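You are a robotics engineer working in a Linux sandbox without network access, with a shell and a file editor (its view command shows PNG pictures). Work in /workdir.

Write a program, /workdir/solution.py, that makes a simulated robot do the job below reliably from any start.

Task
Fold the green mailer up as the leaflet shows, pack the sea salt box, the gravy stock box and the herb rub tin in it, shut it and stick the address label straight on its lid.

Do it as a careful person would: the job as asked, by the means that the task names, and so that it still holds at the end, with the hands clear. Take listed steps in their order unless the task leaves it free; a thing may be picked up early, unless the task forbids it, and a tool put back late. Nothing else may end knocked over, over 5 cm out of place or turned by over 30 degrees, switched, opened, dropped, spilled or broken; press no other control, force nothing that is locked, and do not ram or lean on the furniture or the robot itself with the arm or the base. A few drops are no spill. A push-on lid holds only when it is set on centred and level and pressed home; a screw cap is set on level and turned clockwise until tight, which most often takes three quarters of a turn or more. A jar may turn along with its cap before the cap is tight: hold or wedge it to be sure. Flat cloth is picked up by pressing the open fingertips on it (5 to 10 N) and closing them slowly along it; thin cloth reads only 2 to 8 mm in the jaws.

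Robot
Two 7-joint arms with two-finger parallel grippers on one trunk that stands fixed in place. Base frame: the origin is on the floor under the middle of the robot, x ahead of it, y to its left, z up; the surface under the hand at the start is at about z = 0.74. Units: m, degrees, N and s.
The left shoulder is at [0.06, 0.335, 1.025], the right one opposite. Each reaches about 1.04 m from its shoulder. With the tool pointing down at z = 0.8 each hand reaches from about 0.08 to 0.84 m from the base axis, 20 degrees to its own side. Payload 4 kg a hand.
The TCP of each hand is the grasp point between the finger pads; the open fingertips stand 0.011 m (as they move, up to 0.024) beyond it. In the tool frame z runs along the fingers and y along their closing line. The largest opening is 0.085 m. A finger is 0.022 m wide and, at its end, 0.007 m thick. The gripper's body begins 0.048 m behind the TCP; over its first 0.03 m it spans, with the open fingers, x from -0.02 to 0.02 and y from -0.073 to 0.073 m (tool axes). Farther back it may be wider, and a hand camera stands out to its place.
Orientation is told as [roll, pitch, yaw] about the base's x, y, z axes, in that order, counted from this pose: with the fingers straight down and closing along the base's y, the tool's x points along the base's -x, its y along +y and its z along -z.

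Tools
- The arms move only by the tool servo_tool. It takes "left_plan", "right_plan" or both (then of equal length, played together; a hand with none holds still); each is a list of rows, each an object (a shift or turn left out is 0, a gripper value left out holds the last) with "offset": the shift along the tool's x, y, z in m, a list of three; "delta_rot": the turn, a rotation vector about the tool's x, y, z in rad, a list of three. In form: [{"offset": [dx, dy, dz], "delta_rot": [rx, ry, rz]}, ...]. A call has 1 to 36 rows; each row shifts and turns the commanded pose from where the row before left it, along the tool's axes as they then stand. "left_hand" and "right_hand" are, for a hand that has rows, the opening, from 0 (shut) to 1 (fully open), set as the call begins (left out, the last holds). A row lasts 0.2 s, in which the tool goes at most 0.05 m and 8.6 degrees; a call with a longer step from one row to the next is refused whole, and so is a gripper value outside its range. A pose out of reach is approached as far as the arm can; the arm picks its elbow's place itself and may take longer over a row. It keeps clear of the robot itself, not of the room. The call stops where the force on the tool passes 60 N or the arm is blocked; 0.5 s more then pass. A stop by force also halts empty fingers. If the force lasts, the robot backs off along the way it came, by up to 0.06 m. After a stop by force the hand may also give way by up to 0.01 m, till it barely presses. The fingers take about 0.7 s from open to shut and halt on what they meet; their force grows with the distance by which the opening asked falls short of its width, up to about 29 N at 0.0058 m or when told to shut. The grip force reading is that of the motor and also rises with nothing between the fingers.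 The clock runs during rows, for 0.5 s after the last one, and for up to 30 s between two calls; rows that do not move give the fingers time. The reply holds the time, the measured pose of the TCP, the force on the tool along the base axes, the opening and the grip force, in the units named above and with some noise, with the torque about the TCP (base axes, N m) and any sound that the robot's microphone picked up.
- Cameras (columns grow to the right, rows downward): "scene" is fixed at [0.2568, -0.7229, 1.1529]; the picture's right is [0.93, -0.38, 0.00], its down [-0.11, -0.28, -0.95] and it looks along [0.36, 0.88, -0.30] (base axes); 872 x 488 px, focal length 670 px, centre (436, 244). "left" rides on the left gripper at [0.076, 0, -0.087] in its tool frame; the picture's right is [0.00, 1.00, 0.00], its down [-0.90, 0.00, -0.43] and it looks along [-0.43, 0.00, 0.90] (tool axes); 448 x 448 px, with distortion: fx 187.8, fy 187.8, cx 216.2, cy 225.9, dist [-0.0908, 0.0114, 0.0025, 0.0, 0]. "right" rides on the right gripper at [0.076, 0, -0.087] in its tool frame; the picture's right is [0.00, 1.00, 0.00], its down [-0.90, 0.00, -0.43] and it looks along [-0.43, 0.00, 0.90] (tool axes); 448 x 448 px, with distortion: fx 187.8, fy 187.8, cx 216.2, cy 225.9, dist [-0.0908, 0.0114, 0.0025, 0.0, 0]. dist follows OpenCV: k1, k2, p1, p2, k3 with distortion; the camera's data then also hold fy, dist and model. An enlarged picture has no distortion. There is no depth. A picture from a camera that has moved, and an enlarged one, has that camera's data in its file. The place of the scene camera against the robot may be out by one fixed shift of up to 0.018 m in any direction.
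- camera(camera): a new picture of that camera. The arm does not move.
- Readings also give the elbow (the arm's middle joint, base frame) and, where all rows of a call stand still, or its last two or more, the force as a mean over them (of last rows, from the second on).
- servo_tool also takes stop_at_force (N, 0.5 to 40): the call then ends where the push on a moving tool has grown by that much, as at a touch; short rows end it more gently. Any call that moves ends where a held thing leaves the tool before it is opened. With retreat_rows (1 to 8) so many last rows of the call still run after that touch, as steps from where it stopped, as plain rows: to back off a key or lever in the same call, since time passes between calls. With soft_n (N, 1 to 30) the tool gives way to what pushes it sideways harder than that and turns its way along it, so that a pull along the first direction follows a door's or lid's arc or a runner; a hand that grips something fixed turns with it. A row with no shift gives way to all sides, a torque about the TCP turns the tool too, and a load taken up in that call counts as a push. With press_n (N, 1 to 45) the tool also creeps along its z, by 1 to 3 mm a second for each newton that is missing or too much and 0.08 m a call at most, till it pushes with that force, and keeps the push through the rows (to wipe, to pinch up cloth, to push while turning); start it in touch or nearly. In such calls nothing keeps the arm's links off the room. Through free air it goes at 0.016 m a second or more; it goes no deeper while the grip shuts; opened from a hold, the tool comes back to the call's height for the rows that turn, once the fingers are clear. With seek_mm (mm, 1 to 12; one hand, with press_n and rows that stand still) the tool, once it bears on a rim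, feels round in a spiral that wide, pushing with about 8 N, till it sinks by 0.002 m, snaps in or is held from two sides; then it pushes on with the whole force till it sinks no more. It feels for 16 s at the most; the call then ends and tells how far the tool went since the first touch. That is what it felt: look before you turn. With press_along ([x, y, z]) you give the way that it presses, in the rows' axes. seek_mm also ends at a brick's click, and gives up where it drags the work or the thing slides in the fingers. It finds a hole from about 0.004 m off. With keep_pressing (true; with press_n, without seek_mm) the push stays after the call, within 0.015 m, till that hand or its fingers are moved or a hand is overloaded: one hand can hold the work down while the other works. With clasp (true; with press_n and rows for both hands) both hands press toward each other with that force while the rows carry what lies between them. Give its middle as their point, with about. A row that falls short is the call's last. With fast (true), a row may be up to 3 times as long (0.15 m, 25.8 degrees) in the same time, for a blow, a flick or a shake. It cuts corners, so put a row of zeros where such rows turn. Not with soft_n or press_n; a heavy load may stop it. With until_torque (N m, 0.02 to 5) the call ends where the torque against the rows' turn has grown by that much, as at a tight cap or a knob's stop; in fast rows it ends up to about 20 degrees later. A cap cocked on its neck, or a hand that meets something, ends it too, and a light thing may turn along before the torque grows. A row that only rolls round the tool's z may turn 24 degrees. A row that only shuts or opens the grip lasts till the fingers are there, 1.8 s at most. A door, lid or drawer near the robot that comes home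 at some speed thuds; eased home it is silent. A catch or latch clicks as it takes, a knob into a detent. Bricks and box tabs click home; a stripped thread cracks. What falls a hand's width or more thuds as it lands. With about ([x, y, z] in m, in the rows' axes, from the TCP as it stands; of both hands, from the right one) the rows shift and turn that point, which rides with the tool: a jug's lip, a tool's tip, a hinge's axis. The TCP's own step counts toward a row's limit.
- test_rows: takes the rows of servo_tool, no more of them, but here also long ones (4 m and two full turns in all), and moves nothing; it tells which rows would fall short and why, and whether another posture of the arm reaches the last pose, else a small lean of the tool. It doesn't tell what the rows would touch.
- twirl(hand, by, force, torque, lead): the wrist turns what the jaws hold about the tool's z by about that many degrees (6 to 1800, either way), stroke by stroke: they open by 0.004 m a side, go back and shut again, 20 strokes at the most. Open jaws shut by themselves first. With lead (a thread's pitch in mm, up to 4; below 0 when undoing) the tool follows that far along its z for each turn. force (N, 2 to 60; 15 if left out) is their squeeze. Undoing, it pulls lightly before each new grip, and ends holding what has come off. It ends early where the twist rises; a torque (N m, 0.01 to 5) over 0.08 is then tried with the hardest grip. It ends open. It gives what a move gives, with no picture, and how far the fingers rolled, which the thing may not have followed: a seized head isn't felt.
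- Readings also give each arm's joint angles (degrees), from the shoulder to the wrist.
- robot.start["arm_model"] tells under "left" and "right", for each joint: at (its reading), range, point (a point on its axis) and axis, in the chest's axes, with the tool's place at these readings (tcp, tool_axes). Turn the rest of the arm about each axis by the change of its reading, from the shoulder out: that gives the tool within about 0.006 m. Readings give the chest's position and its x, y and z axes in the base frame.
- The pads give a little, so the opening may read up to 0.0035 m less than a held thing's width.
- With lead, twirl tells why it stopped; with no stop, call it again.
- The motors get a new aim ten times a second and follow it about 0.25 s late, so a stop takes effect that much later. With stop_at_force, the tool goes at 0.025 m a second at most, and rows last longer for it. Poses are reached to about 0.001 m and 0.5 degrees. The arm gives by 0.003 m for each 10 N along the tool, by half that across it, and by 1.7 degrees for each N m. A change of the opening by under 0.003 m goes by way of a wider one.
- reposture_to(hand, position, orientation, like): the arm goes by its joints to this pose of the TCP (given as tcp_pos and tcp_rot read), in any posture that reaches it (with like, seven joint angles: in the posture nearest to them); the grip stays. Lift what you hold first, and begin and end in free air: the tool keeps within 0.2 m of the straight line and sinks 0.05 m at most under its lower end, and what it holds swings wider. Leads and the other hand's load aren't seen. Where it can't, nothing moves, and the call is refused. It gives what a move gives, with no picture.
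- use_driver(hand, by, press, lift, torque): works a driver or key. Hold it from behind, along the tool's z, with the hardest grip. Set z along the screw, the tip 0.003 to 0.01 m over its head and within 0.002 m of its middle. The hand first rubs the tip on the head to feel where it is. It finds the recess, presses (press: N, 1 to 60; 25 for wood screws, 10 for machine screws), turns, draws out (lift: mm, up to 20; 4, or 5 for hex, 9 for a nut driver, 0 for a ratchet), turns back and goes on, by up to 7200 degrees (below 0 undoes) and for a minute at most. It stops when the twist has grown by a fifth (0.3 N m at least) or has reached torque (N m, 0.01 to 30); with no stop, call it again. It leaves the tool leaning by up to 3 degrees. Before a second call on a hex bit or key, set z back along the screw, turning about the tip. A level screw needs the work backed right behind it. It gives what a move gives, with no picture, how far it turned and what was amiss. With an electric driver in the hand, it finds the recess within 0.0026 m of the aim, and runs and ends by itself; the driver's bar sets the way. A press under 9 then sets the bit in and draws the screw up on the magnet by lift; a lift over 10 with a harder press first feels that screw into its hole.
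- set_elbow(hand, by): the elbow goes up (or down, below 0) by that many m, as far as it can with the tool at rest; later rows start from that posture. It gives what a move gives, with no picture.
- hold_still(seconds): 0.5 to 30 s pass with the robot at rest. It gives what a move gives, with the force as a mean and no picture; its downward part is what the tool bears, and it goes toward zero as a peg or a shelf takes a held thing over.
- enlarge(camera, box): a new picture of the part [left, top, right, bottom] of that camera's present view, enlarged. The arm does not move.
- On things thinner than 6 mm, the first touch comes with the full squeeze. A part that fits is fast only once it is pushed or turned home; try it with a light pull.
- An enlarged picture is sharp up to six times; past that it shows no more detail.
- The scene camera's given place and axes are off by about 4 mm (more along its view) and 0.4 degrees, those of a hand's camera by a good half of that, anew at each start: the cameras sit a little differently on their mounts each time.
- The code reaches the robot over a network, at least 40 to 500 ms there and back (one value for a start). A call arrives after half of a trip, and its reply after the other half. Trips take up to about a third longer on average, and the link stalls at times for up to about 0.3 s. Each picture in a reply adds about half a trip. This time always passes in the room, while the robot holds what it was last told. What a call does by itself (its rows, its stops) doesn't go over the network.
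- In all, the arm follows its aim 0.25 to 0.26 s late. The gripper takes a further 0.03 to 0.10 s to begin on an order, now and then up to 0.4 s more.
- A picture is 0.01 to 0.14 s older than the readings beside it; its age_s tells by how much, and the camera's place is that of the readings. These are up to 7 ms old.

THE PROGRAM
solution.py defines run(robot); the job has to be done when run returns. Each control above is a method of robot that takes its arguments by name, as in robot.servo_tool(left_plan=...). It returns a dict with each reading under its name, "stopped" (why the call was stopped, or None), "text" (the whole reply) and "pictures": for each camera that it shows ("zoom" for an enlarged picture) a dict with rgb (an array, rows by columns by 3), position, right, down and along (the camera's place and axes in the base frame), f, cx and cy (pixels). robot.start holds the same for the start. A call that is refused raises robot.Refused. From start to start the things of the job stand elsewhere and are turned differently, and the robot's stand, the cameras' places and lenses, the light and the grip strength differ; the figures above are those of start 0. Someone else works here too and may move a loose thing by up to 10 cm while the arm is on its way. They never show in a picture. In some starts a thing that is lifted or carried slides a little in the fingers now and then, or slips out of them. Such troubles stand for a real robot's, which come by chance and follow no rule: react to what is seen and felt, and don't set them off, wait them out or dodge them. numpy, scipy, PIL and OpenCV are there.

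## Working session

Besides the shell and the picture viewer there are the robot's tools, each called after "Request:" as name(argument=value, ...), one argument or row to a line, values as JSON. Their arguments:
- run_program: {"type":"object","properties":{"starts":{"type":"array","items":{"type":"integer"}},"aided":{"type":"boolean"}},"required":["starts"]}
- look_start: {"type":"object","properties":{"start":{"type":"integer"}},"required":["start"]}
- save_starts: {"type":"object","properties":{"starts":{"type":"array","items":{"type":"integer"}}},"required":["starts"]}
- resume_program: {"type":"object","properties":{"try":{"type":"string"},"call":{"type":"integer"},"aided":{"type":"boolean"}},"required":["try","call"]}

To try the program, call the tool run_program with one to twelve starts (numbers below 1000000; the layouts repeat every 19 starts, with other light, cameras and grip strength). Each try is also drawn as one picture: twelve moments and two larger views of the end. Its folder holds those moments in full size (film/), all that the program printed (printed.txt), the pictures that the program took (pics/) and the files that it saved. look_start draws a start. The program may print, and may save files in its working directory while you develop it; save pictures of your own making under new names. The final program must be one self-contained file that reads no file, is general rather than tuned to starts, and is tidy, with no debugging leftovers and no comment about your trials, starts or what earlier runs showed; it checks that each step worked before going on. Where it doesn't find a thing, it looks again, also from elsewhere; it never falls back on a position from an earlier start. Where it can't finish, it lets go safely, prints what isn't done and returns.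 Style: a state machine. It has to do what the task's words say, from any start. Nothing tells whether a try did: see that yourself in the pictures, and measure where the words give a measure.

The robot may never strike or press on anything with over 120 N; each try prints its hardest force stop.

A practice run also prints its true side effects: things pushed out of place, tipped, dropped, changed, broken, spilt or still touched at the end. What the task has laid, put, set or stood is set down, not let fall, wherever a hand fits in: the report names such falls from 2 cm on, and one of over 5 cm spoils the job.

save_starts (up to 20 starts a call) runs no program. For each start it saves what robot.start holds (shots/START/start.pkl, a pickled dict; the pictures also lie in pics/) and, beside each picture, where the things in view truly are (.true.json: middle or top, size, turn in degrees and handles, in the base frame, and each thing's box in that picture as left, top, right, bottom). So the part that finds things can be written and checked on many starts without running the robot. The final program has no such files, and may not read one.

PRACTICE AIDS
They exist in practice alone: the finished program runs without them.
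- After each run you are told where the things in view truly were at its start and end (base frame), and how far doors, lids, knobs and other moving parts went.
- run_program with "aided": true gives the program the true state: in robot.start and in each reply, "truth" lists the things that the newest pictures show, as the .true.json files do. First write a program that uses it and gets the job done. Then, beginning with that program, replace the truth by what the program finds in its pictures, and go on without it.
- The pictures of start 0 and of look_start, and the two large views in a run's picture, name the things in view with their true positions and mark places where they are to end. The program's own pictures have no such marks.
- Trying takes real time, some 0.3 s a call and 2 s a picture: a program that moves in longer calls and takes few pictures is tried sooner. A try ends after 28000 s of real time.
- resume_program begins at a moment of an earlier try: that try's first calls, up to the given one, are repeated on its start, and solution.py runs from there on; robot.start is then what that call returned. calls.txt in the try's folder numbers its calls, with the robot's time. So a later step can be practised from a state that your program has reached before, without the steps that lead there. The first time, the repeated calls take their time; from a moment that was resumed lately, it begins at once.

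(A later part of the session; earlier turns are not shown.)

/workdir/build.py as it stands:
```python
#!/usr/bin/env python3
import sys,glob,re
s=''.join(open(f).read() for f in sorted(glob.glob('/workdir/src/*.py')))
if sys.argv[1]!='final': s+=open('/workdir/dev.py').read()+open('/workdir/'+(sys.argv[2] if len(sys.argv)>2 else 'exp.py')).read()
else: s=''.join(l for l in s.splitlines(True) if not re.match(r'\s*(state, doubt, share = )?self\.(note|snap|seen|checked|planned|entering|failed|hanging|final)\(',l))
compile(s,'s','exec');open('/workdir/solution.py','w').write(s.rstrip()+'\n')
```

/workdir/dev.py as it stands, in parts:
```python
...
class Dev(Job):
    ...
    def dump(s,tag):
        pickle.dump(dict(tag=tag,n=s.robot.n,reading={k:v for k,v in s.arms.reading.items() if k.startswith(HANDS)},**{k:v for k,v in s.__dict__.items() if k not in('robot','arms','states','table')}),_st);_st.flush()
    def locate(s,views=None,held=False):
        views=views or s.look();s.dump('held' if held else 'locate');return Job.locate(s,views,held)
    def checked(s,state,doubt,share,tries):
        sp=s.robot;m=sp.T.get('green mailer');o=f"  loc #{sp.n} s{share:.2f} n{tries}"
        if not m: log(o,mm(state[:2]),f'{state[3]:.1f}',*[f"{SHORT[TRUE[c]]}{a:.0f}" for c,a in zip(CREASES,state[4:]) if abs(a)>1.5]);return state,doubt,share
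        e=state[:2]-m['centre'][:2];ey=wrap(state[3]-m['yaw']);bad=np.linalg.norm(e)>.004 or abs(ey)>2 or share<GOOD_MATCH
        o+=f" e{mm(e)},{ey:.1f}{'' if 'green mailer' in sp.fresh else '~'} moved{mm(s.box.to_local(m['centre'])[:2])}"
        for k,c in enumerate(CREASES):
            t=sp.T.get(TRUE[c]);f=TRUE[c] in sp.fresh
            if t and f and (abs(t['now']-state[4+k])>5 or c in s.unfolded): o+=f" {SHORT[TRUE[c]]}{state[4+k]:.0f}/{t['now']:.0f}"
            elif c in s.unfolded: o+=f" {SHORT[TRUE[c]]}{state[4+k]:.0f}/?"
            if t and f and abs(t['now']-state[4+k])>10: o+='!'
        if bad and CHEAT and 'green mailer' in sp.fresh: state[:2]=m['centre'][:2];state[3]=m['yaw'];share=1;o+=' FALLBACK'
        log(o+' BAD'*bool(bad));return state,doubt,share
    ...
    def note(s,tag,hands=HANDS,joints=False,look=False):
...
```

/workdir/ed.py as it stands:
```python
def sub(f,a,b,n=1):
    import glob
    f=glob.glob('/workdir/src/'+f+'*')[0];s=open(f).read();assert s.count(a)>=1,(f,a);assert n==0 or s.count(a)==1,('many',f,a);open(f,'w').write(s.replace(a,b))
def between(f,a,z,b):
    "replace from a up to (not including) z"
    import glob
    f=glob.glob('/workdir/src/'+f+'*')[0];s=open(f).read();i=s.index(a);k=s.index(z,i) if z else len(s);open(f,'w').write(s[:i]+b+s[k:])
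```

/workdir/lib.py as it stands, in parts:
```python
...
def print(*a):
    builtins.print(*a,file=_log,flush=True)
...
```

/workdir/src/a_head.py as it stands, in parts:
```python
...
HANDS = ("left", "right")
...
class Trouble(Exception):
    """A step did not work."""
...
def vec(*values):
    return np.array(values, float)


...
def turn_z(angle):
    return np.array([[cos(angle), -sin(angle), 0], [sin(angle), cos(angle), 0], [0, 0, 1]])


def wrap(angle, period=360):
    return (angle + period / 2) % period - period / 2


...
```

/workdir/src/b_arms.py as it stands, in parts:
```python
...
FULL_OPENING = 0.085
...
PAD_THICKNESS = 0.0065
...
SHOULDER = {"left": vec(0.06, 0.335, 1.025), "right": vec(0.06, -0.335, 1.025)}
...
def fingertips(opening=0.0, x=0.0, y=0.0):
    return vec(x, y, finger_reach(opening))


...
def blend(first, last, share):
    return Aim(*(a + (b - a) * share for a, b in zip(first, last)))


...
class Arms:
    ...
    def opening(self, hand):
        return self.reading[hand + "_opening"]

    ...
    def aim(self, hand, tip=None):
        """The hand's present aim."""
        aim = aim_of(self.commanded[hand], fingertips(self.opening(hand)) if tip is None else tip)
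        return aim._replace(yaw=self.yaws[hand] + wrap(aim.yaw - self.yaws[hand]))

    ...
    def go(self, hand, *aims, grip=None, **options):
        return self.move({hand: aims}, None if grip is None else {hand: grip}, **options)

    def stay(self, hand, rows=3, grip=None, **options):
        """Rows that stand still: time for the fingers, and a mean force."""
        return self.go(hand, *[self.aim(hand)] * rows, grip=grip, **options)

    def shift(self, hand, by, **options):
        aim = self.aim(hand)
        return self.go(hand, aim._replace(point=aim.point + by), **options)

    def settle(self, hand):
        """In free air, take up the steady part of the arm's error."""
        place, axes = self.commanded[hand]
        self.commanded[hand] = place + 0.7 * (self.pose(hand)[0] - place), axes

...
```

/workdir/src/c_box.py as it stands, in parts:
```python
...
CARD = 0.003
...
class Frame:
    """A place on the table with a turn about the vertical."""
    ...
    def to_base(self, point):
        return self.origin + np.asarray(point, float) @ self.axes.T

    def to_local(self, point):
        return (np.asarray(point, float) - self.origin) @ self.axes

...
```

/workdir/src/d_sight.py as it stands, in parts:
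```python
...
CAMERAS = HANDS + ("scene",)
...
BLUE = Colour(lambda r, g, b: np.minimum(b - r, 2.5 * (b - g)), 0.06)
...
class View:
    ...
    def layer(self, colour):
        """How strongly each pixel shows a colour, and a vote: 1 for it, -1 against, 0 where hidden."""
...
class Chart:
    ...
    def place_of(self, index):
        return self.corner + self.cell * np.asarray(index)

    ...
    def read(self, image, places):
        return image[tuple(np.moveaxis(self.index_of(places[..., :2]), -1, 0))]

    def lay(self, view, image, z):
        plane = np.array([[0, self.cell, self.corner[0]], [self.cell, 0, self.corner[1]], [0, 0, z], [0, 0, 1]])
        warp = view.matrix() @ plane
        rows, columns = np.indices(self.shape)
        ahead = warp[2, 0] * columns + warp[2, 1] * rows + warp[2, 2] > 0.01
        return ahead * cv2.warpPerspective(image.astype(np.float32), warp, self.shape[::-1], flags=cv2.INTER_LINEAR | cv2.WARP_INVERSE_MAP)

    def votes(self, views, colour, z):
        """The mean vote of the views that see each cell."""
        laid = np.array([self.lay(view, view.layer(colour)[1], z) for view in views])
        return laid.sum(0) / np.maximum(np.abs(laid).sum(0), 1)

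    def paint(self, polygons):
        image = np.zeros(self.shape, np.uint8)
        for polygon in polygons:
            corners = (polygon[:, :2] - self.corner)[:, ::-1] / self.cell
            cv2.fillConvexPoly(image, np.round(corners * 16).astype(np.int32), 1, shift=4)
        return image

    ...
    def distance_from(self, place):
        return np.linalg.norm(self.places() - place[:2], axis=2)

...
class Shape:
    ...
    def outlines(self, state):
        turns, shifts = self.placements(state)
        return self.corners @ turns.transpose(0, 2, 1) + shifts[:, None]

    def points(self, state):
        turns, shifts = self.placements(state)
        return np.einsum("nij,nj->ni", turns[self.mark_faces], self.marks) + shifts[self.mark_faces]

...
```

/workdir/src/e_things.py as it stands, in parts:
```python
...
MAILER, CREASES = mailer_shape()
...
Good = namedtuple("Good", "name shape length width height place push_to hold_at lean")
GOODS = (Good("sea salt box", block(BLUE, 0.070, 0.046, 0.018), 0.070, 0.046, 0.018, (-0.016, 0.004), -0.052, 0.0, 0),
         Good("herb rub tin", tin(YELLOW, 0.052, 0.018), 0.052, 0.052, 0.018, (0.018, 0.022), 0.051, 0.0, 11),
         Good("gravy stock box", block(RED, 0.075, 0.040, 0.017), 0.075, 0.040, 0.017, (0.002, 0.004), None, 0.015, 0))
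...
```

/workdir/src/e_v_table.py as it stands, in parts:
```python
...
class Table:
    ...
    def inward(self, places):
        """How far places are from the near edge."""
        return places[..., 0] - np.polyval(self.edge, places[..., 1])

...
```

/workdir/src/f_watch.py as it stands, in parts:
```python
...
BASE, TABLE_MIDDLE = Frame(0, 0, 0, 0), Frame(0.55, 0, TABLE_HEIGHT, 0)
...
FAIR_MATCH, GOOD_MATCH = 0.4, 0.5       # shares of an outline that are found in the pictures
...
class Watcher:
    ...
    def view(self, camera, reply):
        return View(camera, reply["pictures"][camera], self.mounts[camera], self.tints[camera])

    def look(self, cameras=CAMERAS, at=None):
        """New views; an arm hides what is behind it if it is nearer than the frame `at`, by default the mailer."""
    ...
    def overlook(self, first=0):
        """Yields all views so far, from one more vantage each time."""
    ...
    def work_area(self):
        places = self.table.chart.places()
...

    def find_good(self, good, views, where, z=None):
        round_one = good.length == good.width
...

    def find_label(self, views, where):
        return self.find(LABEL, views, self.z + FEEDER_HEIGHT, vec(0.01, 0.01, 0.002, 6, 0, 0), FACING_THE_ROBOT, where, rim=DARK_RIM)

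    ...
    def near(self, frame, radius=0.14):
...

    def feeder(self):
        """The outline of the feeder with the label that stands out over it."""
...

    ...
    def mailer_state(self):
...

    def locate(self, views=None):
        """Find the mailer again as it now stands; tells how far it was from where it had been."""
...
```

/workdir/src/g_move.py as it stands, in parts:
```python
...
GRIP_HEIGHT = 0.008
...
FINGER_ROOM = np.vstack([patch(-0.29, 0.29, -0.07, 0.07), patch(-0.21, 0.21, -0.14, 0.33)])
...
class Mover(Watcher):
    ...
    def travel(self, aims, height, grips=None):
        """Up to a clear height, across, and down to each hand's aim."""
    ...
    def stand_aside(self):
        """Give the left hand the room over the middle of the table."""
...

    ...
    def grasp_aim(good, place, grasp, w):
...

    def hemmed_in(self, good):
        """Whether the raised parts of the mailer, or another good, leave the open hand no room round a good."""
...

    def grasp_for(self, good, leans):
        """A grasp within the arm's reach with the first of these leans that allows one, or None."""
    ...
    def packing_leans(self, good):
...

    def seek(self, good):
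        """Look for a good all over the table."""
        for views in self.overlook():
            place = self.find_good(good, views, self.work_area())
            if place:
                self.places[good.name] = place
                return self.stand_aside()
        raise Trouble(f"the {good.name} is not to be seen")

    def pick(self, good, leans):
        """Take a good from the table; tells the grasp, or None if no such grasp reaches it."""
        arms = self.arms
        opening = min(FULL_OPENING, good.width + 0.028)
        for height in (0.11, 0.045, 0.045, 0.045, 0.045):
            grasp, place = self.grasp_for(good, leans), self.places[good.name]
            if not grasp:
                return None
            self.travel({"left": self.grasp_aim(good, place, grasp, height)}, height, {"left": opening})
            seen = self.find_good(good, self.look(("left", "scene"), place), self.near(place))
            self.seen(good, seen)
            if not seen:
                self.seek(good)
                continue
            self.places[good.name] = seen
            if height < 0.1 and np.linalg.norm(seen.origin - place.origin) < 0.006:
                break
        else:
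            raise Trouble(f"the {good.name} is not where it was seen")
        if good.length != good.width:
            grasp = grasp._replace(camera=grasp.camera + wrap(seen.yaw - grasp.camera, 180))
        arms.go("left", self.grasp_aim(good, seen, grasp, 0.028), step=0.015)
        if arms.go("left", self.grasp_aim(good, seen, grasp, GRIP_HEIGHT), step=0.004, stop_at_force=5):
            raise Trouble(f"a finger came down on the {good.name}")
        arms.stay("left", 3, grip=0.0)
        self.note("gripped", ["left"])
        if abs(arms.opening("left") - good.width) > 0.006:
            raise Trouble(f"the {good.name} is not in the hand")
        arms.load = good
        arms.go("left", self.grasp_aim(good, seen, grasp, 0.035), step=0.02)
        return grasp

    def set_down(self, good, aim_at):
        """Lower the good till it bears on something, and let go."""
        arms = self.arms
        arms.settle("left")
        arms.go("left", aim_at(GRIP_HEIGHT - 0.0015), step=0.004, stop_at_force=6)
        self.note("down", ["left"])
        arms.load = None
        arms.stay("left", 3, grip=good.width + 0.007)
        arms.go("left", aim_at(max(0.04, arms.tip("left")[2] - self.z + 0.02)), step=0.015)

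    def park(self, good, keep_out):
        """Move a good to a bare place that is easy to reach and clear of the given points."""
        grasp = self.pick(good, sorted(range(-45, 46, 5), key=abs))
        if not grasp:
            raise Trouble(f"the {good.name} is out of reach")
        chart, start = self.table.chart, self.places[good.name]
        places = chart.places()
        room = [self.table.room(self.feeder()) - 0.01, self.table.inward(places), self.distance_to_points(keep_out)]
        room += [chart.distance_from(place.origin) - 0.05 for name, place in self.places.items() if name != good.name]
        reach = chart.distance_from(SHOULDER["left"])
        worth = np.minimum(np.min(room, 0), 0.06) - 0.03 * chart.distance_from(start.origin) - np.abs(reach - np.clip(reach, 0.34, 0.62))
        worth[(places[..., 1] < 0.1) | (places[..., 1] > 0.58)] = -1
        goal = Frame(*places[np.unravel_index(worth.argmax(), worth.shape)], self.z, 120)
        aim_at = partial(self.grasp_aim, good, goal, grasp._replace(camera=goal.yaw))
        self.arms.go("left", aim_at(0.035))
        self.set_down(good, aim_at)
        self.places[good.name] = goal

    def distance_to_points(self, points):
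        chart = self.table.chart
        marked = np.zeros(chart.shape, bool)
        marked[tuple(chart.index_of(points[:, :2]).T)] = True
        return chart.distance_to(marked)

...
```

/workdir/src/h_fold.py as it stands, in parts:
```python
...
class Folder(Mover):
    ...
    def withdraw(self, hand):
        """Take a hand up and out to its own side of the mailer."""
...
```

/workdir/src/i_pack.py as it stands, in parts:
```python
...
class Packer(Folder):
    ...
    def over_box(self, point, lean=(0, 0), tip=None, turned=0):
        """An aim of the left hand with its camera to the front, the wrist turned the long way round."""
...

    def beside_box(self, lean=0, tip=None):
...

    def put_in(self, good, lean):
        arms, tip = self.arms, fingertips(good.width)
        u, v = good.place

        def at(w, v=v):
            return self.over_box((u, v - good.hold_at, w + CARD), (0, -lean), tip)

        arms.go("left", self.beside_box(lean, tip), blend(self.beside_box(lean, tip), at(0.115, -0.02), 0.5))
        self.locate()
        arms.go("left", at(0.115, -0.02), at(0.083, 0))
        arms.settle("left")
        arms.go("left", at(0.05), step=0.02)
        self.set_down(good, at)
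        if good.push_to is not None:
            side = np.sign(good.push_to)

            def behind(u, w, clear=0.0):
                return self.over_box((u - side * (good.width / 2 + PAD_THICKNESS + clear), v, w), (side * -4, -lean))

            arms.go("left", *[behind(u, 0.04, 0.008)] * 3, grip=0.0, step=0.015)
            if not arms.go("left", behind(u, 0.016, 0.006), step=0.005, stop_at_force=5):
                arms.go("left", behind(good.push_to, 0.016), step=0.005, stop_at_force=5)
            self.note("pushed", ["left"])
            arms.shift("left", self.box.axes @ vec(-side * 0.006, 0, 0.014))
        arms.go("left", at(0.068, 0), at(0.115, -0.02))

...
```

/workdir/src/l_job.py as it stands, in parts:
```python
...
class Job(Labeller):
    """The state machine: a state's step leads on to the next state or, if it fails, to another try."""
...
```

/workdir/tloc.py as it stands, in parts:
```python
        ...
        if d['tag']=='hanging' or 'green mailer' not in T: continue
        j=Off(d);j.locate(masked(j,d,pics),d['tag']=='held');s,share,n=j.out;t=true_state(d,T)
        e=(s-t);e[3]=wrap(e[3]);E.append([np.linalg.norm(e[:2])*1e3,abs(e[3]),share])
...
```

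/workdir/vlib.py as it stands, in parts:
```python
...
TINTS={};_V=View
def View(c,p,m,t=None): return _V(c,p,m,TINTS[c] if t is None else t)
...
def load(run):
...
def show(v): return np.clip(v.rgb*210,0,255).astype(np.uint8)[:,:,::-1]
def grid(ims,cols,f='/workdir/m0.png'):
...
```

```bash
cd /workdir && cat > e2.py <<'E'
from ed import *
between('g_','''    def pick(self''','''    def set_down(self''','''    def pick(self, good, leans):
        """Take a good from the table; tells the grasp, or None if no such grasp reaches it."""
        height = 0.11
        for _ in range(6):
            if self.hemmed_in(good):
                self.drag_clear(good)
                height = 0.11
            grasp, place = self.grasp_for(good, leans), self.places[good.name]
            if not grasp:
                return None
            self.travel({"left": self.grasp_aim(good, place, grasp, height)}, height, {"left": good.width + 0.028})
            seen = self.find_good(good, self.look(("left", "scene"), place), self.near(place))
            self.seen(good, seen)
            if not seen:
                self.seek(good)
                height = 0.11
                continue
            self.places[good.name] = seen
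            if height < 0.1 and np.linalg.norm(seen.origin - place.origin) < 0.006:
                if good.length != good.width:
                    grasp = grasp._replace(camera=grasp.camera + wrap(seen.yaw - grasp.camera, 180))
                self.take_up(good, partial(self.grasp_aim, good, seen, grasp))
                return grasp
            height = 0.045
        raise Trouble(f"the {good.name} is not where it was seen")

    def take_up(self, good, aim_at):
        """Lower the open hand round a good, grip it and lift it a little."""
        arms = self.arms
        arms.go("left", aim_at(0.028), step=0.015)
        if arms.go("left", aim_at(GRIP_HEIGHT), step=0.004, stop_at_force=5):
            raise Trouble(f"a finger came down on the {good.name}")
        arms.stay("left", 3, grip=0.0)
        self.note("gripped", ["left"])
        if abs(arms.opening("left") - good.width) > 0.006:
            raise Trouble(f"the {good.name} is not in the hand")
        arms.load = good
        arms.go("left", aim_at(0.035), step=0.02)

''')
between('g_','''    def park(self''','''    def distance_to_points''','''    def free_place(self, good, keep_out, margin=0.0):
        """A bare place near a good that is easy to reach and clear of the given points."""
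        chart, start = self.table.chart, self.places[good.name]
        places = chart.places()
        room = [self.table.room(self.feeder()) - 0.01, self.table.inward(places), self.distance_to_points(keep_out) - margin]
        room += [chart.distance_from(place.origin) - 0.05 for name, place in self.places.items() if name != good.name]
        reach = chart.distance_from(SHOULDER["left"])
        worth = np.minimum(np.min(room, 0), 0.06) - 0.03 * chart.distance_from(start.origin) - np.abs(reach - np.clip(reach, 0.34, 0.62))
        worth[(places[..., 1] < 0.1) | (places[..., 1] > 0.58)] = -1
        return places[np.unravel_index(worth.argmax(), worth.shape)]

    def park(self, good, keep_out):
        """Carry a good to a free place."""
        grasp = self.pick(good, sorted(range(-45, 46, 5), key=abs))
        if not grasp:
            raise Trouble(f"the {good.name} is out of reach")
        goal = Frame(*self.free_place(good, keep_out), self.z, 120)
        aim_at = partial(self.grasp_aim, good, goal, grasp._replace(camera=goal.yaw))
        self.arms.go("left", aim_at(0.035))
        self.set_down(good, aim_at)
        self.places[good.name] = goal

    def drag_clear(self, good):
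        """Draw a good to a free place, with the shut fingertips pressed on its top."""
        arms, start = self.arms, self.places[good.name]
        goal = Frame(*self.free_place(good, MAILER.points(self.mailer_state()), 0.065), self.z, start.yaw)
        way = goal.origin - start.origin

        def over(place, up):
            return BASE.aim(place.origin + vec(0, 0, good.height + up), 90, 15 * way[:2] / max(np.linalg.norm(way), 0.01))

        self.travel({"left": over(goal, 0.09)}, 0.11, {"left": 0.0})
        arms.go("left", over(start, 0.03), over(start, 0.015))
        if not arms.shift("left", vec(0, 0, -0.022), step=0.003, stop_at_force=3):
            raise Trouble(f"the {good.name} is not where it was seen")
        arms.shift("left", vec(0, 0, -0.002))
        self.note("on top", ["left"])
        arms.shift("left", way, step=0.012)
        self.note("dragged", ["left"])
        arms.shift("left", vec(0, 0, 0.02))
        self.places[good.name] = goal

''')
between('i_','''    def put_in(self''','','''    def put_in(self, good, lean, from_outside):
        """Set the good that the hand holds down near the middle of the floor."""
        arms, tip = self.arms, fingertips(good.width)
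        u, v = good.place

        def at(w, v=v):
            return self.over_box((u, v - good.hold_at, w + CARD), (0, -lean), tip)

        if from_outside:
            arms.go("left", self.beside_box(lean, tip), blend(self.beside_box(lean, tip), at(0.115, -0.02), 0.5))
            self.locate()
        arms.go("left", *[at(0.115, -0.02), at(0.083, 0)] * from_outside, at(0.045))
        self.set_down(good, at)
        arms.go("left", at(0.068, 0), at(0.115, -0.02))

    def take_up_inside(self, good, place):
        """Grip a good that has fallen into the mailer; tells whether it lies so that the hand fits round it."""
        u, v, _ = self.box.to_local(place.origin)
        turned = (good.length != good.width) * wrap(place.yaw - self.box.yaw - 90, 180)
        if abs(u) > 0.028 or not -0.016 < v < 0.03 or not -15 < turned < 35:
            return False
        point = vec(u, v, CARD) - turn_z(turned) @ vec(0, good.hold_at, 0)

        def at(w):
            return self.over_box(point + vec(0, 0, w), (0, -good.lean), fingertips(good.width), turned)

        self.arms.go("left", at(0.08), at(0.04), grip=good.width + 0.011)
        self.arms.settle("left")
        self.take_up(good, at)
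        return True

    def push_aside(self, good, place):
        """Slide a good over the floor to its side of the mailer, with the back of the shut fingers."""
        arms, side = self.arms, np.sign(good.push_to)
        u, v, _ = self.box.to_local(place.origin)
        clear = 0.004 if good.length == good.width else 0.009

        def behind(u, w, clear=clear):
            return self.over_box((u - side * (good.width / 2 + PAD_THICKNESS + clear), v, w), (0, -good.lean))

        arms.go("left", behind(u, 0.08), behind(u, 0.035), grip=0.0)
        arms.settle("left")
        arms.go("left", behind(u, 0.011), step=0.004, stop_at_force=8)
        self.note("behind", ["left"])
        if arms.tip("left")[2] < self.z + good.height + 0.002:
            arms.go("left", behind(u, 0.011), behind(good.push_to, 0.011, 0), step=0.005)
            self.note("pushed", ["left"])
        arms.shift("left", self.box.axes @ vec(-side * 0.004, 0, 0.02))
        arms.go("left", self.over_box((0, 0, 0.07), (0, -good.lean)))

    def look_inside(self, good):
        """Look into the mailer from above; tells whether a good is in it and, if it lies on the floor, where."""
        self.arms.go("left", *[self.over_box((0, -0.02, 0.12))] * 2, grip=FULL_OPENING)
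        views = self.look()
        self.locate(views)
        chart = self.table.chart
        floor = chart.paint([MAILER.outlines(self.mailer_state())[0]])
        shown = floor * (chart.votes(views[:1], good.shape.colour, self.z + CARD + good.height) > 0)
        area = cv2.morphologyEx(shown, cv2.MORPH_OPEN, np.ones((3, 3))).sum() * chart.cell ** 2
        place = self.find_good(good, views[:1], floor, self.z + CARD)
        self.note(f"area {area * 1e4:.0f}", [])
        self.seen(good, place)
        return area > 0.6 * good.width * good.height, place

    def fetch(self, good):
        """Take a good from the table so that it can be set down in the mailer; tells the wrist's lean."""
        self.arms.go("left", self.beside_box())
        grasp = self.pick(good, self.packing_leans(good))
        if not grasp:
            self.park(good, self.box.to_base(FINGER_ROOM))
            grasp = self.pick(good, self.packing_leans(good))
        if not grasp:
            raise Trouble(f"the {good.name} cannot be taken so that it goes in")
        return grasp.lean

    def pack(self, good):
        for hand in HANDS:
            if abs(self.box.to_local(self.arms.tip(hand))[0]) < 0.2:
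                self.withdraw(hand)
        inside = place = None
        if self.failures:
            self.arms.go("left", self.beside_box())
            inside, place = self.look_inside(good)
        if not inside:
            self.put_in(good, self.fetch(good), True)
        elif place and self.failures < 4 and self.take_up_inside(good, place):
            self.put_in(good, good.lean, False)
        inside, place = self.look_inside(good)
        for _ in range(3 if good.push_to else 0):
            if place and (good.push_to - self.box.to_local(place.origin)[0]) * np.sign(good.push_to) > 0.003:
                self.push_aside(good, place)
                inside, place = self.look_inside(good)
        if not inside:
            raise Trouble(f"the {good.name} is not in the mailer")
        self.arms.go("left", self.beside_box())
        del self.places[good.name]
''')
sub('e_things','(-0.016, 0.004), -0.052,','(-0.016, 0.004), -0.055,')
sub('e_things','(0.018, 0.022), 0.051,','(0.018, 0.022), 0.054,')
E
python3 e2.py; grep -n "places" src/k_label.py src/j_shut.py src/l_job.py src/h_fold.py
```

```text
src/l_job.py:43:        self.places = {good.name: self.find_good(good, views, self.work_area()) for good in GOODS}
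src/l_job.py:45:        if not (self.label and all(self.places.values())):
src/l_job.py:48:        for place in self.places.values():
src/l_job.py:75:                if np.linalg.norm((keep_out - self.places[good.name].origin)[:, :2], axis=1).min() < (0.038 if there else 0.045):
src/h_fold.py:53:        `first` and `second` are the fingers' places on the edge. Returns the hand's aim as a
```

```bash
cd /workdir && cat > exp.py <<'E'
RESUME=('076_start213',223,'pack the sea')
STOP='bring the mailer within reach of the label'
DROPS={'sea salt box':[(-.135,-.02,.117,45)],'herb rub tin':[(.018,.015,.10,0)],'gravy stock box':[(-.15,-.035,.117,50),(0.002,-.015,.1,0)]}
def put_in(s,good,lean,outside):
    if outside and DROPS[good.name]:
        u,v,w,t=DROPS[good.name].pop(0);tip=fingertips(good.width)
        s.arms.go('left',s.beside_box(lean,tip),s.over_box((u,min(v,-.02),.117),(0,-lean),tip,t),s.over_box((u,v,w),(0,-lean),tip,t))
        s.arms.stay('left',4,grip=.08);s.arms.load=None
        raise Trouble('test drop')
    Job.put_in(s,good,lean,outside)
Dev.put_in=put_in
E
./build.py dev exp.py
```

```text
(no output)
```

Request:
resume_program(
  try="076_start213",
  call=223,
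  aided=true,
)

```text
start 213: the program crashed; ended at 545 s after 35 calls; force stops 0; side effects: kit salt was dropped, not set down; sea salt box was let fall 9 cm into its place; picture: runs/078_start213/film.png
truly, at the start (base frame, m): green mailer middle [0.52, 0.013, 0.741], turned -88.0 degrees; sea salt box middle [0.458, 0.334, 0.749], turned -66.0 degrees; green mailer inside top [0.524, 0.013, 0.743], turned -88.0 degrees; gravy stock box middle [0.584, 0.317, 0.748], turned -162.0 degrees; herb rub tin middle [0.677, 0.42, 0.749], turned -176.0 degrees; address label middle [0.627, -0.317, 0.815], turned -104.0 degrees; green mailer right front ear middle [0.431, -0.112, 0.741], turned to -0.0 degrees (shut 90.0, open 0.0); green mailer front wall middle [0.425, 0.009, 0.741], turned to -0.0 degrees (shut 90.0, open 0.0); green mailer right outer wall middle [0.526, -0.122, 0.741], turned to -0.0 degrees (shut 90.0, open 0.0); green mailer right wall top middle [0.527, -0.162, 0.741], turned to 0.0 degrees (shut 90.0, open 0.0); green mailer left inner wall middle [0.511, 0.227, 0.741], turned to 0.0 degrees (shut 90.0, open 0.0); green mailer right inner wall middle [0.529, -0.201, 0.741], turned to 0.0 degrees (shut 90.0, open 0.0); green mailer right back ear middle [0.619, -0.104, 0.741], turned to 0.0 degrees (shut 90.0, open 0.0); green mailer left wall top middle [0.513, 0.188, 0.741], turned to 0.0 degrees (shut 90.0, open 0.0); green mailer back wall middle [0.616, 0.017, 0.741], turned to -0.0 degrees (shut 90.0, open 0.0); green mailer left front ear middle [0.421, 0.13, 0.741], turned to -0.0 degrees (shut 90.0, open 0.0)
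truly, at the end (base frame, m): green mailer middle [0.449, 0.051, 0.741], turned -87.0 degrees; sea salt box middle [0.401, 0.175, 0.763], turned 37.0 degrees; green mailer inside top [0.453, 0.051, 0.743], turned -87.0 degrees; gravy stock box middle [0.584, 0.317, 0.748], turned -162.0 degrees; herb rub tin middle [0.677, 0.42, 0.749], turned -176.0 degrees; address label middle [0.627, -0.317, 0.815], turned -104.0 degrees; green mailer left lid wing middle [0.511, 0.168, 0.872], turned to 1.2 degrees (shut 90.0, open 0.0); green mailer right lid wing middle [0.521, -0.06, 0.871], turned to -0.0 degrees (shut 90.0, open 0.0); green mailer right wall top middle [0.453, -0.044, 0.815], turned to 81.5 degrees (shut 90.0, open 0.0); green mailer left wall top middle [0.444, 0.146, 0.815], turned to 80.2 degrees (shut 90.0, open 0.0); green mailer right outer wall middle [0.453, -0.048, 0.778], turned to 89.7 degrees (shut 90.0, open 0.0); green mailer left outer wall middle [0.444, 0.149, 0.778], turned to 89.7 degrees (shut 90.0, open 0.0); green mailer right inner wall middle [0.453, -0.04, 0.78], turned to 97.8 degrees (shut 90.0, open 0.0); green mailer left inner wall middle [0.445, 0.142, 0.78], turned to 99.1 degrees (shut 90.0, open 0.0); green mailer right back ear middle [0.486, -0.043, 0.778], turned to 89.5 degrees (shut 90.0, open 0.0); label feeder middle [0.663, -0.326, 0.777], turned -104.0 degrees
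truly, parts that move: green mailer right front ear turns from 90 (shut) to 0 (open) degrees: -0 at the start, -0 to 89.5 on the way, 89.5 at the end; green mailer front wall turns from 90 (shut) to 0 (open) degrees: -0 at the start, -0 to 89.7 on the way, 89.7 at the end; green mailer right outer wall turns from 90 (shut) to 0 (open) degrees: -0 at the start, -0 to 89.7 on the way, 89.7 at the end; green mailer right wall top turns from 90 (shut) to 0 (open) degrees: 0 at the start, 0 to 81.5 on the way, 81.5 at the end; green mailer left inner wall turns from 90 (shut) to 0 (open) degrees: 0 at the start, 0 to 99.2 on the way, 99.1 at the end; green mailer right inner wall turns from 90 (shut) to 0 (open) degrees: 0 at the start, 0 to 97.8 on the way, 97.8 at the end; green mailer right back ear turns from 90 (shut) to 0 (open) degrees: 0 at the start, 0 to 89.5 on the way, 89.5 at the end; green mailer left wall top turns from 90 (shut) to 0 (open) degrees: 0 at the start, 0 to 80.2 on the way, 80.2 at the end
Could not pack the sea salt box: test drop.
Traceback (most recent call last):
  File "solution.py", line 2216, in run
    self.states[state]()
    ~~~~~~~~~~~~~~~~~~^^
  File "solution.py", line 1675, in pack
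    self.put_in(good, self.fetch(good), True)
    ~~~~~~~~~~~^^^^^^^^^^^^^^^^^^^^^^^^^^^^^^
  File "solution.py", line 2335, in put_in
    raise Trouble('test drop')
<run_path>.Trouble: test drop

During handling of the above exception, another exception occurred:

Traceback (most recent call last):
  File "solution.py", line 2325, in run
    try: j.run()
         ~~~~~^^
  File "solution.py", line 2226, in run
    state = self.recover(state, giving_up=False)
  File "solution.py", line 2202, in recover
    self.locate()
    ~~~~~~~~~~~^^
  File "solution.py", line 2269, in locate
    views=views or s.look();s.dump('held' if held else 'locate');return Job.locate(s,views,held)
                                                                        ~~~~~~~~~~^^^^^^^^^^^^^^
TypeError: Watcher.locate() takes from 1 to 2 positional arguments but 3 were given
```

```bash
cd /workdir && cut -c1-170 runs/078_start213/log.txt
```

```text
== pack the sea salt box #223 t463 real7
  saw sea s #230 ('[456,404,740]', 121, 'box', '[-352,19]') ('e', '[-1,-1]', np.float64(0.9)) False
  saw sea s #234 ('[456,404,740]', 120, 'box', '[-352,19]') ('e', '[-1,-1]', np.float64(0.3)) False
   gripped #237 l[-351,21,8] F[0,0,1] o46
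TROUBLE test drop
   at #241 l[-135,-18,125] F[0,0,1] o80 [6,26,-21,110,13,46,99] r[241,-22,111] F[0,-1,0] o33 [-17,38,-57,108,39,55,124] box[1,-1,1] y1 t0 B~88 F=90 L=-4 lbe=90 rbe~90 rfe
```

```bash
cd /workdir && python3 - <<'E'
s=open('dev.py').read()
s=s.replace("def locate(s,views=None,held=False):","def locate(s,views=None):").replace("s.dump('held' if held else 'locate');return Job.locate(s,views,held)","s.dump('locate');return Job.locate(s,views)").replace("share<GOOD_MATCH","share<.5")
open('dev.py','w').write(s)
s=open('tloc.py').read().replace(",d['tag']=='held')",")");open('tloc.py','w').write(s)
E
./build.py dev exp.py
```

```text
(no output)
```

Request:
resume_program(
  try="076_start213",
  call=223,
  aided=true,
)

```text
start 213: the program ran to its end; ended at 810 s after 175 calls; force stops 0; side effects: kit salt was dropped, not set down; sea salt box was let fall 9 cm into its place; picture: runs/079_start213/film.png
truly, at the start (base frame, m): green mailer middle [0.52, 0.013, 0.741], turned -88.0 degrees; sea salt box middle [0.458, 0.334, 0.749], turned -66.0 degrees; green mailer inside top [0.524, 0.013, 0.743], turned -88.0 degrees; gravy stock box middle [0.584, 0.317, 0.748], turned -162.0 degrees; herb rub tin middle [0.677, 0.42, 0.749], turned -176.0 degrees; address label middle [0.627, -0.317, 0.815], turned -104.0 degrees; green mailer right front ear middle [0.431, -0.112, 0.741], turned to -0.0 degrees (shut 90.0, open 0.0); green mailer front wall middle [0.425, 0.009, 0.741], turned to -0.0 degrees (shut 90.0, open 0.0); green mailer right outer wall middle [0.526, -0.122, 0.741], turned to -0.0 degrees (shut 90.0, open 0.0); green mailer right wall top middle [0.527, -0.162, 0.741], turned to 0.0 degrees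 (shut 90.0, open 0.0); green mailer left inner wall middle [0.511, 0.227, 0.741], turned to 0.0 degrees (shut 90.0, open 0.0); green mailer right inner wall middle [0.529, -0.201, 0.741], turned to 0.0 degrees (shut 90.0, open 0.0); green mailer right back ear middle [0.619, -0.104, 0.741], turned to 0.0 degrees (shut 90.0, open 0.0); green mailer left wall top middle [0.513, 0.188, 0.741], turned to 0.0 degrees (shut 90.0, open 0.0); green mailer back wall middle [0.616, 0.017, 0.741], turned to -0.0 degrees (shut 90.0, open 0.0); green mailer left front ear middle [0.421, 0.13, 0.741], turned to -0.0 degrees (shut 90.0, open 0.0)
truly, at the end (base frame, m): green mailer middle [0.448, 0.051, 0.741], turned -87.0 degrees; sea salt box middle [0.405, 0.178, 0.763], turned 36.0 degrees; green mailer inside top [0.452, 0.051, 0.743], turned -87.0 degrees; gravy stock box middle [0.584, 0.317, 0.748], turned -162.0 degrees; herb rub tin middle [0.677, 0.42, 0.749], turned -176.0 degrees; address label middle [0.627, -0.317, 0.815], turned -104.0 degrees; green mailer right lid wing middle [0.522, -0.06, 0.871], turned to -0.0 degrees (shut 90.0, open 0.0); green mailer left lid wing middle [0.51, 0.168, 0.872], turned to 1.2 degrees (shut 90.0, open 0.0); green mailer right wall top middle [0.453, -0.044, 0.815], turned to 81.5 degrees (shut 90.0, open 0.0); green mailer left wall top middle [0.444, 0.146, 0.815], turned to 80.2 degrees (shut 90.0, open 0.0); green mailer right outer wall middle [0.453, -0.048, 0.778], turned to 89.7 degrees (shut 90.0, open 0.0); green mailer right inner wall middle [0.453, -0.041, 0.78], turned to 97.8 degrees (shut 90.0, open 0.0); green mailer left outer wall middle [0.444, 0.149, 0.778], turned to 89.7 degrees (shut 90.0, open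 0.0); green mailer right back ear middle [0.487, -0.043, 0.778], turned to 89.5 degrees (shut 90.0, open 0.0); green mailer left inner wall middle [0.444, 0.142, 0.78], turned to 99.1 degrees (shut 90.0, open 0.0); label feeder middle [0.663, -0.326, 0.777], turned -104.0 degrees
truly, parts that move: green mailer right front ear turns from 90 (shut) to 0 (open) degrees: -0 at the start, -0 to 89.5 on the way, 89.5 at the end; green mailer front wall turns from 90 (shut) to 0 (open) degrees: -0 at the start, -0 to 89.7 on the way, 89.7 at the end; green mailer right outer wall turns from 90 (shut) to 0 (open) degrees: -0 at the start, -0 to 89.7 on the way, 89.7 at the end; green mailer right wall top turns from 90 (shut) to 0 (open) degrees: 0 at the start, 0 to 81.5 on the way, 81.5 at the end; green mailer left inner wall turns from 90 (shut) to 0 (open) degrees: 0 at the start, 0 to 99.2 on the way, 99.1 at the end; green mailer right inner wall turns from 90 (shut) to 0 (open) degrees: 0 at the start, 0 to 97.8 on the way, 97.8 at the end; green mailer right back ear turns from 90 (shut) to 0 (open) degrees: 0 at the start, 0 to 89.5 on the way, 89.5 at the end; green mailer left wall top turns from 90 (shut) to 0 (open) degrees: 0 at the start, 0 to 80.2 on the way, 80.2 at the end
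Could not pack the sea salt box: test drop.
Could not pack the sea salt box: the sea salt box is not to be seen.
Could not pack the sea salt box: the sea salt box is not to be seen.
Could not pack the sea salt box: the sea salt box is not to be seen.
Could not pack the sea salt box: the sea salt box is not to be seen.
Not done: pack the sea salt box; pack the herb rub tin; pack the gravy stock box; fold the lid's flaps; shut the lid; bring the mailer within reach of the label; peel the label; lay the label on the lid; press the label down.
```

```bash
cd /workdir && cut -c1-170 runs/079_start213/log.txt
```

```text
== pack the sea salt box #223 t463 real7
  saw sea s #230 ('[456,404,740]', 121, 'box', '[-352,19]') ('e', '[-1,-1]', np.float64(0.9)) False
  saw sea s #234 ('[456,404,740]', 120, 'box', '[-352,19]') ('e', '[-1,-1]', np.float64(0.2)) False
   gripped #237 l[-352,21,8] F[0,0,1] o46
TROUBLE test drop
   at #241 l[-135,-18,125] F[-1,0,-1] o80 [6,26,-21,110,13,46,99] r[241,-22,111] F[0,0,0] o33 [-17,38,-57,108,39,55,124] box[1,-2,1] y1 t0 B~88 F=90 L=-4 lbe=90 rbe~90 rf
  loc #255 s0.51 n8 e[0,1],0.1 moved[1,-2]
== pack the sea salt box #255 t543 real81
  loc #260 s0.60 n1 e[0,1],0.0 moved[1,0]
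   area 0 #260
  saw sea s #260 None None ([0.405, 0.178, 0.763], True)
  saw sea s #265 None None ([0.405, 0.178, 0.763], True)
TROUBLE the sea salt box is not to be seen
   at #280 l[-151,-20,303] F[0,1,0] o85 [67,15,62,95,-14,78,-153] r[349,-47,303] F[1,0,0] o85 [-10,8,-17,97,2,75,142] box[1,0,1] y-0 t0 B=88 F=90 L=-4 lbe=90 rbe~90 rfe~9
  loc #290 s0.53 n8 e[0,1],0.2 moved[1,0]
== pack the sea salt box #290 t610 real145
  loc #295 s0.60 n8 e[0,1],0.1 moved[1,0]
   area 0 #295
  saw sea s #295 None None ([0.405, 0.178, 0.763], True)
  saw sea s #300 None None ([0.405, 0.178, 0.763], True)
TROUBLE the sea salt box is not to be seen
   at #315 l[-149,-23,303] F[0,0,0] o85 [68,15,62,95,-13,78,-154] r[348,-46,302] F[1,0,-1] o85 [-10,9,-17,96,3,76,142] box[1,0,1] y-0 t0 B=88 F=90 L=-4 lbe=90 rbe~90 rfe~
  loc #325 s0.52 n8 e[0,1],0.2 moved[1,0]
== pack the sea salt box #325 t676 real219
  loc #330 s0.59 n8 e[0,1],0.1 moved[1,0]
   area 0 #330
  saw sea s #330 None None ([0.405, 0.178, 0.763], True)
  saw sea s #335 None None ([0.405, 0.178, 0.763], True)
TROUBLE the sea salt box is not to be seen
   at #350 l[-150,-21,305] F[0,0,1] o85 [69,15,63,95,-14,78,-153] r[350,-48,302] F[0,0,0] o85 [-10,8,-17,96,2,76,143] box[1,0,1] y-0 t0 B=88 F=90 L=-4 lbe=90 rbe~90 rfe~9
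  loc #360 s0.53 n8 e[0,1],0.2 moved[1,0]
== pack the sea salt box #360 t742 real287
  loc #365 s0.60 n8 e[0,1],-0.0 moved[1,0]
   area 0 #365
  saw sea s #365 None None ([0.405, 0.178, 0.763], True)
  saw sea s #370 None None ([0.405, 0.178, 0.763], True)
TROUBLE the sea salt box is not to be seen
   at #385 l[-151,-20,306] F[0,1,0] o85 [68,16,64,94,-14,78,-153] r[350,-47,303] F[0,0,1] o85 [-10,8,-17,96,3,76,142] box[1,0,1] y0 t0 B=88 F=90 L=-4 lbe=90 rbe~90 rfe~90
  loc #395 s0.53 n8 e[0,1],0.1 moved[1,0]
```

```bash
cd /workdir && cat > t6.py <<'E'
from vlib import *
run='079_start213'
D=load(run);d=pickle.load(open(f'runs/{run}/state_255.pkl','rb'))
for c in CAMERAS: TINTS[c]=d['tints'][c]
V=[View(c,p,d['mounts'][c]) for n,c,p,_,_ in D if 266<=n<=279 and c in HANDS]
ch=d['table'].chart;print(len(V))
ims=[]
for z in (.01,.02,.03,.04):
    s=cv2.blur(np.mean([ch.lay(v,v.layer(BLUE)[1]>0,.74+z) for v in V],0),(5,5))
    i=np.unravel_index(s.argmax(),s.shape);print(z,ch.place_of(i),s.max(),d['table'].taken[i])
    ims.append(cv2.cvtColor((np.clip(s,0,1)*255).astype(np.uint8),cv2.COLOR_GRAY2BGR))
grid([cv2.resize(show(v),(425,425)) for v in V]+ims,4)
E
python3 t6.py
```

```text
7
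0.01 [0.416 0.184] 0.5551786 False
0.02 [0.416 0.184] 0.5633929 False
0.03 [0.424 0.192] 0.606423 False
0.04 [0.428 0.196] 0.67282367 False
```

View /workdir/m0.png

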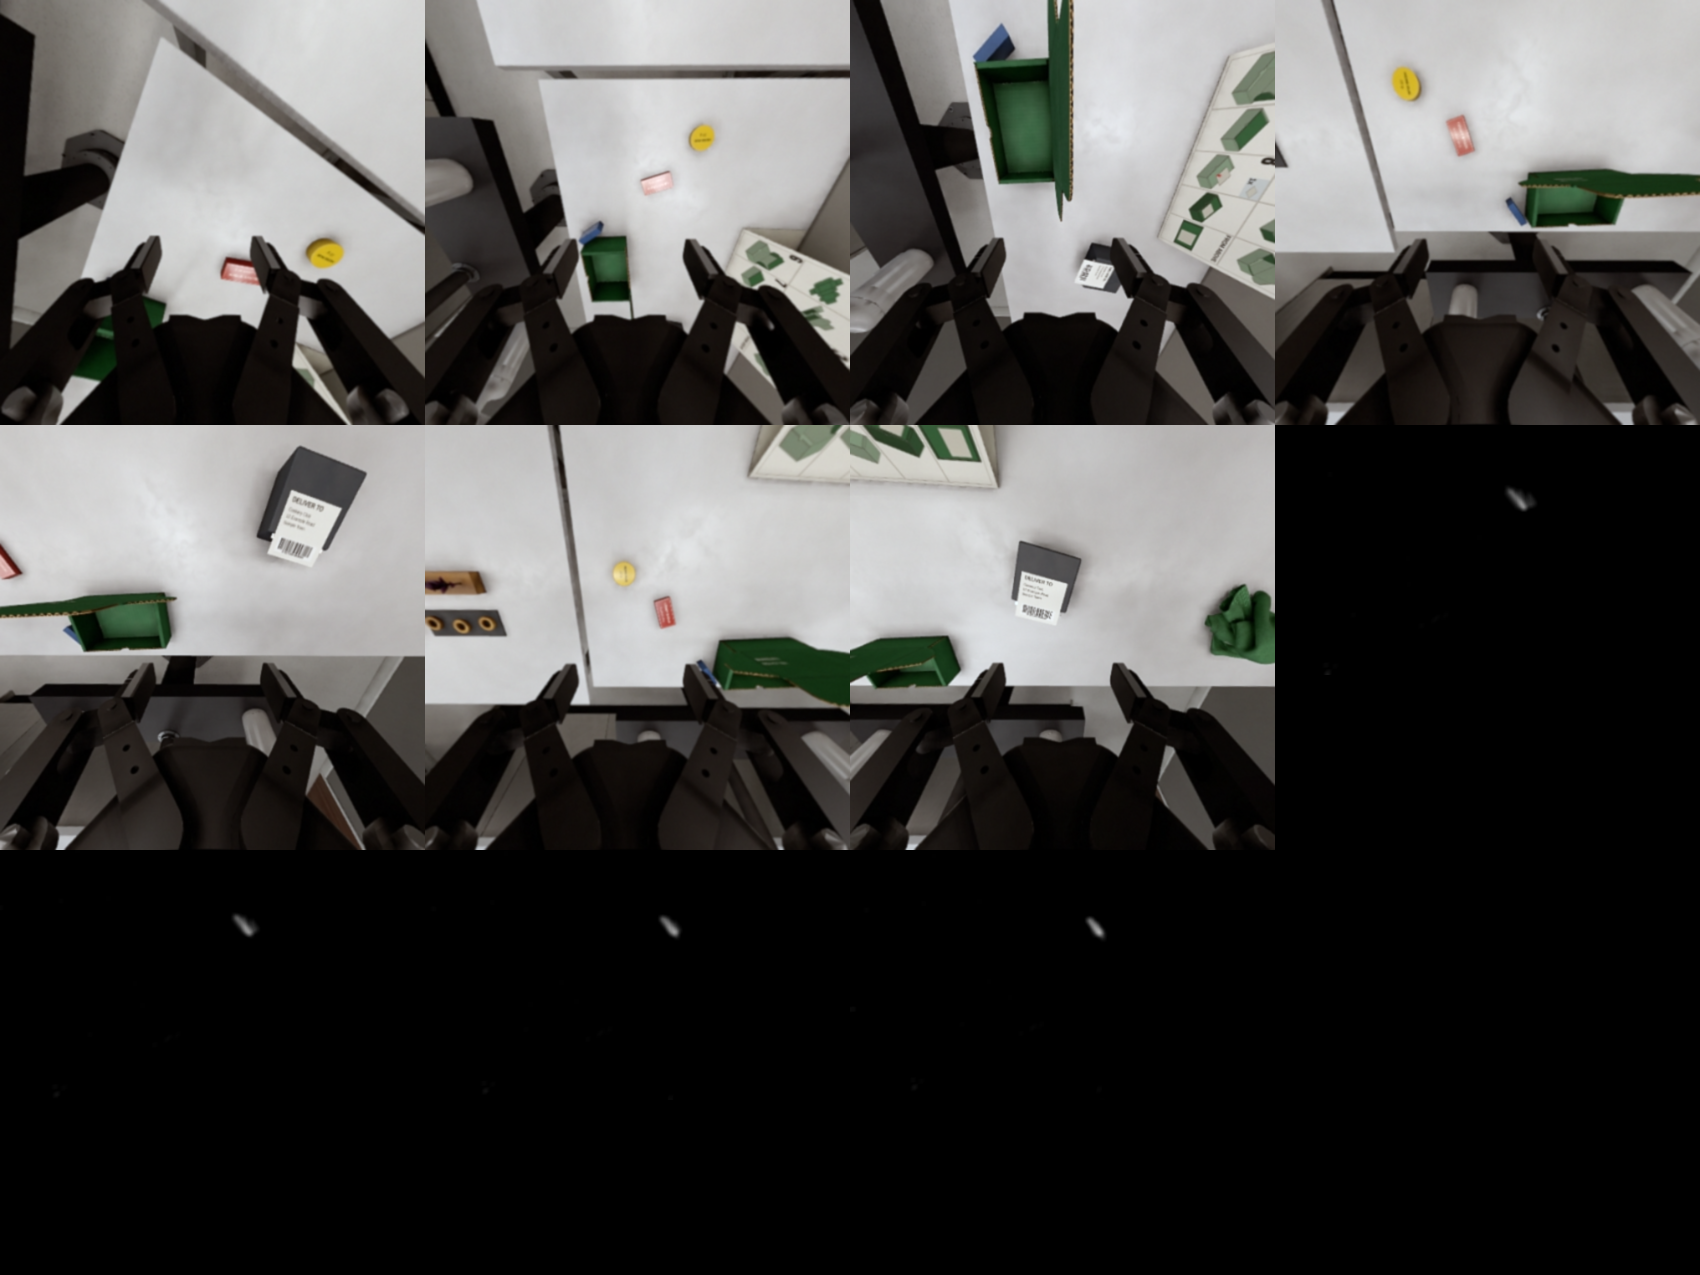

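```bash
cd /workdir && cat > e3.py <<'E'
from ed import *
sub('f_','''    def find_label(self''','''    def spot(self, good, views):
        """The rough place of a good that does not lie flat, or None."""
        chart = self.table.chart
        shown = [chart.lay(view, view.layer(good.shape.colour)[1] > 0, self.z + 0.025) for view in views if view.camera in HANDS]
        shares = cv2.blur(np.mean(shown, 0), (5, 5)) * self.work_area() * ~self.table.taken
        if shares.max() < 0.2:
            return None
        peak = chart.place_of(np.unravel_index(shares.argmax(), chart.shape))
        blob = (shares > 0.6 * shares.max()) & (chart.distance_from(peak) < 0.07)
        return Frame(*chart.places()[blob].mean(0), self.z, 0)

    def find_label(self''')
between('g_','''    def seek(self''','''    def pick(self''','''    def seek(self, good):
        """Look for a good all over the table; if it has tumbled, draw it over till it lies flat."""
        for views in self.overlook():
            flat = self.find_good(good, views, self.work_area())
            if flat:
                break
        place = flat or self.spot(good, views)
        if not place:
            raise Trouble(f"the {good.name} is not to be seen")
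        self.places[good.name] = place
        self.stand_aside()
        if not flat:
            self.drag_clear(good)

''')
between('g_','''        def over(place, up):''','''        arms.shift("left", vec(0, 0, -0.002))''','''        def over(place, w):
            return BASE.aim(place.origin + vec(0, 0, w), 90, 15 * way[:2] / max(np.linalg.norm(way), 0.01))

        self.travel({"left": over(goal, 0.11)}, 0.11, {"left": 0.0})
        arms.go("left", over(start, 0.09))
        if not arms.go("left", over(start, 0.012), step=0.005, stop_at_force=3):
            raise Trouble(f"the {good.name} is not where it was seen")
''')
sub('i_','at(0.115, -0.02), 0.5))','at(0.115, -0.02), 0.3))')
E
python3 e3.py; ./build.py dev exp.py
```

```text
(no output)
```

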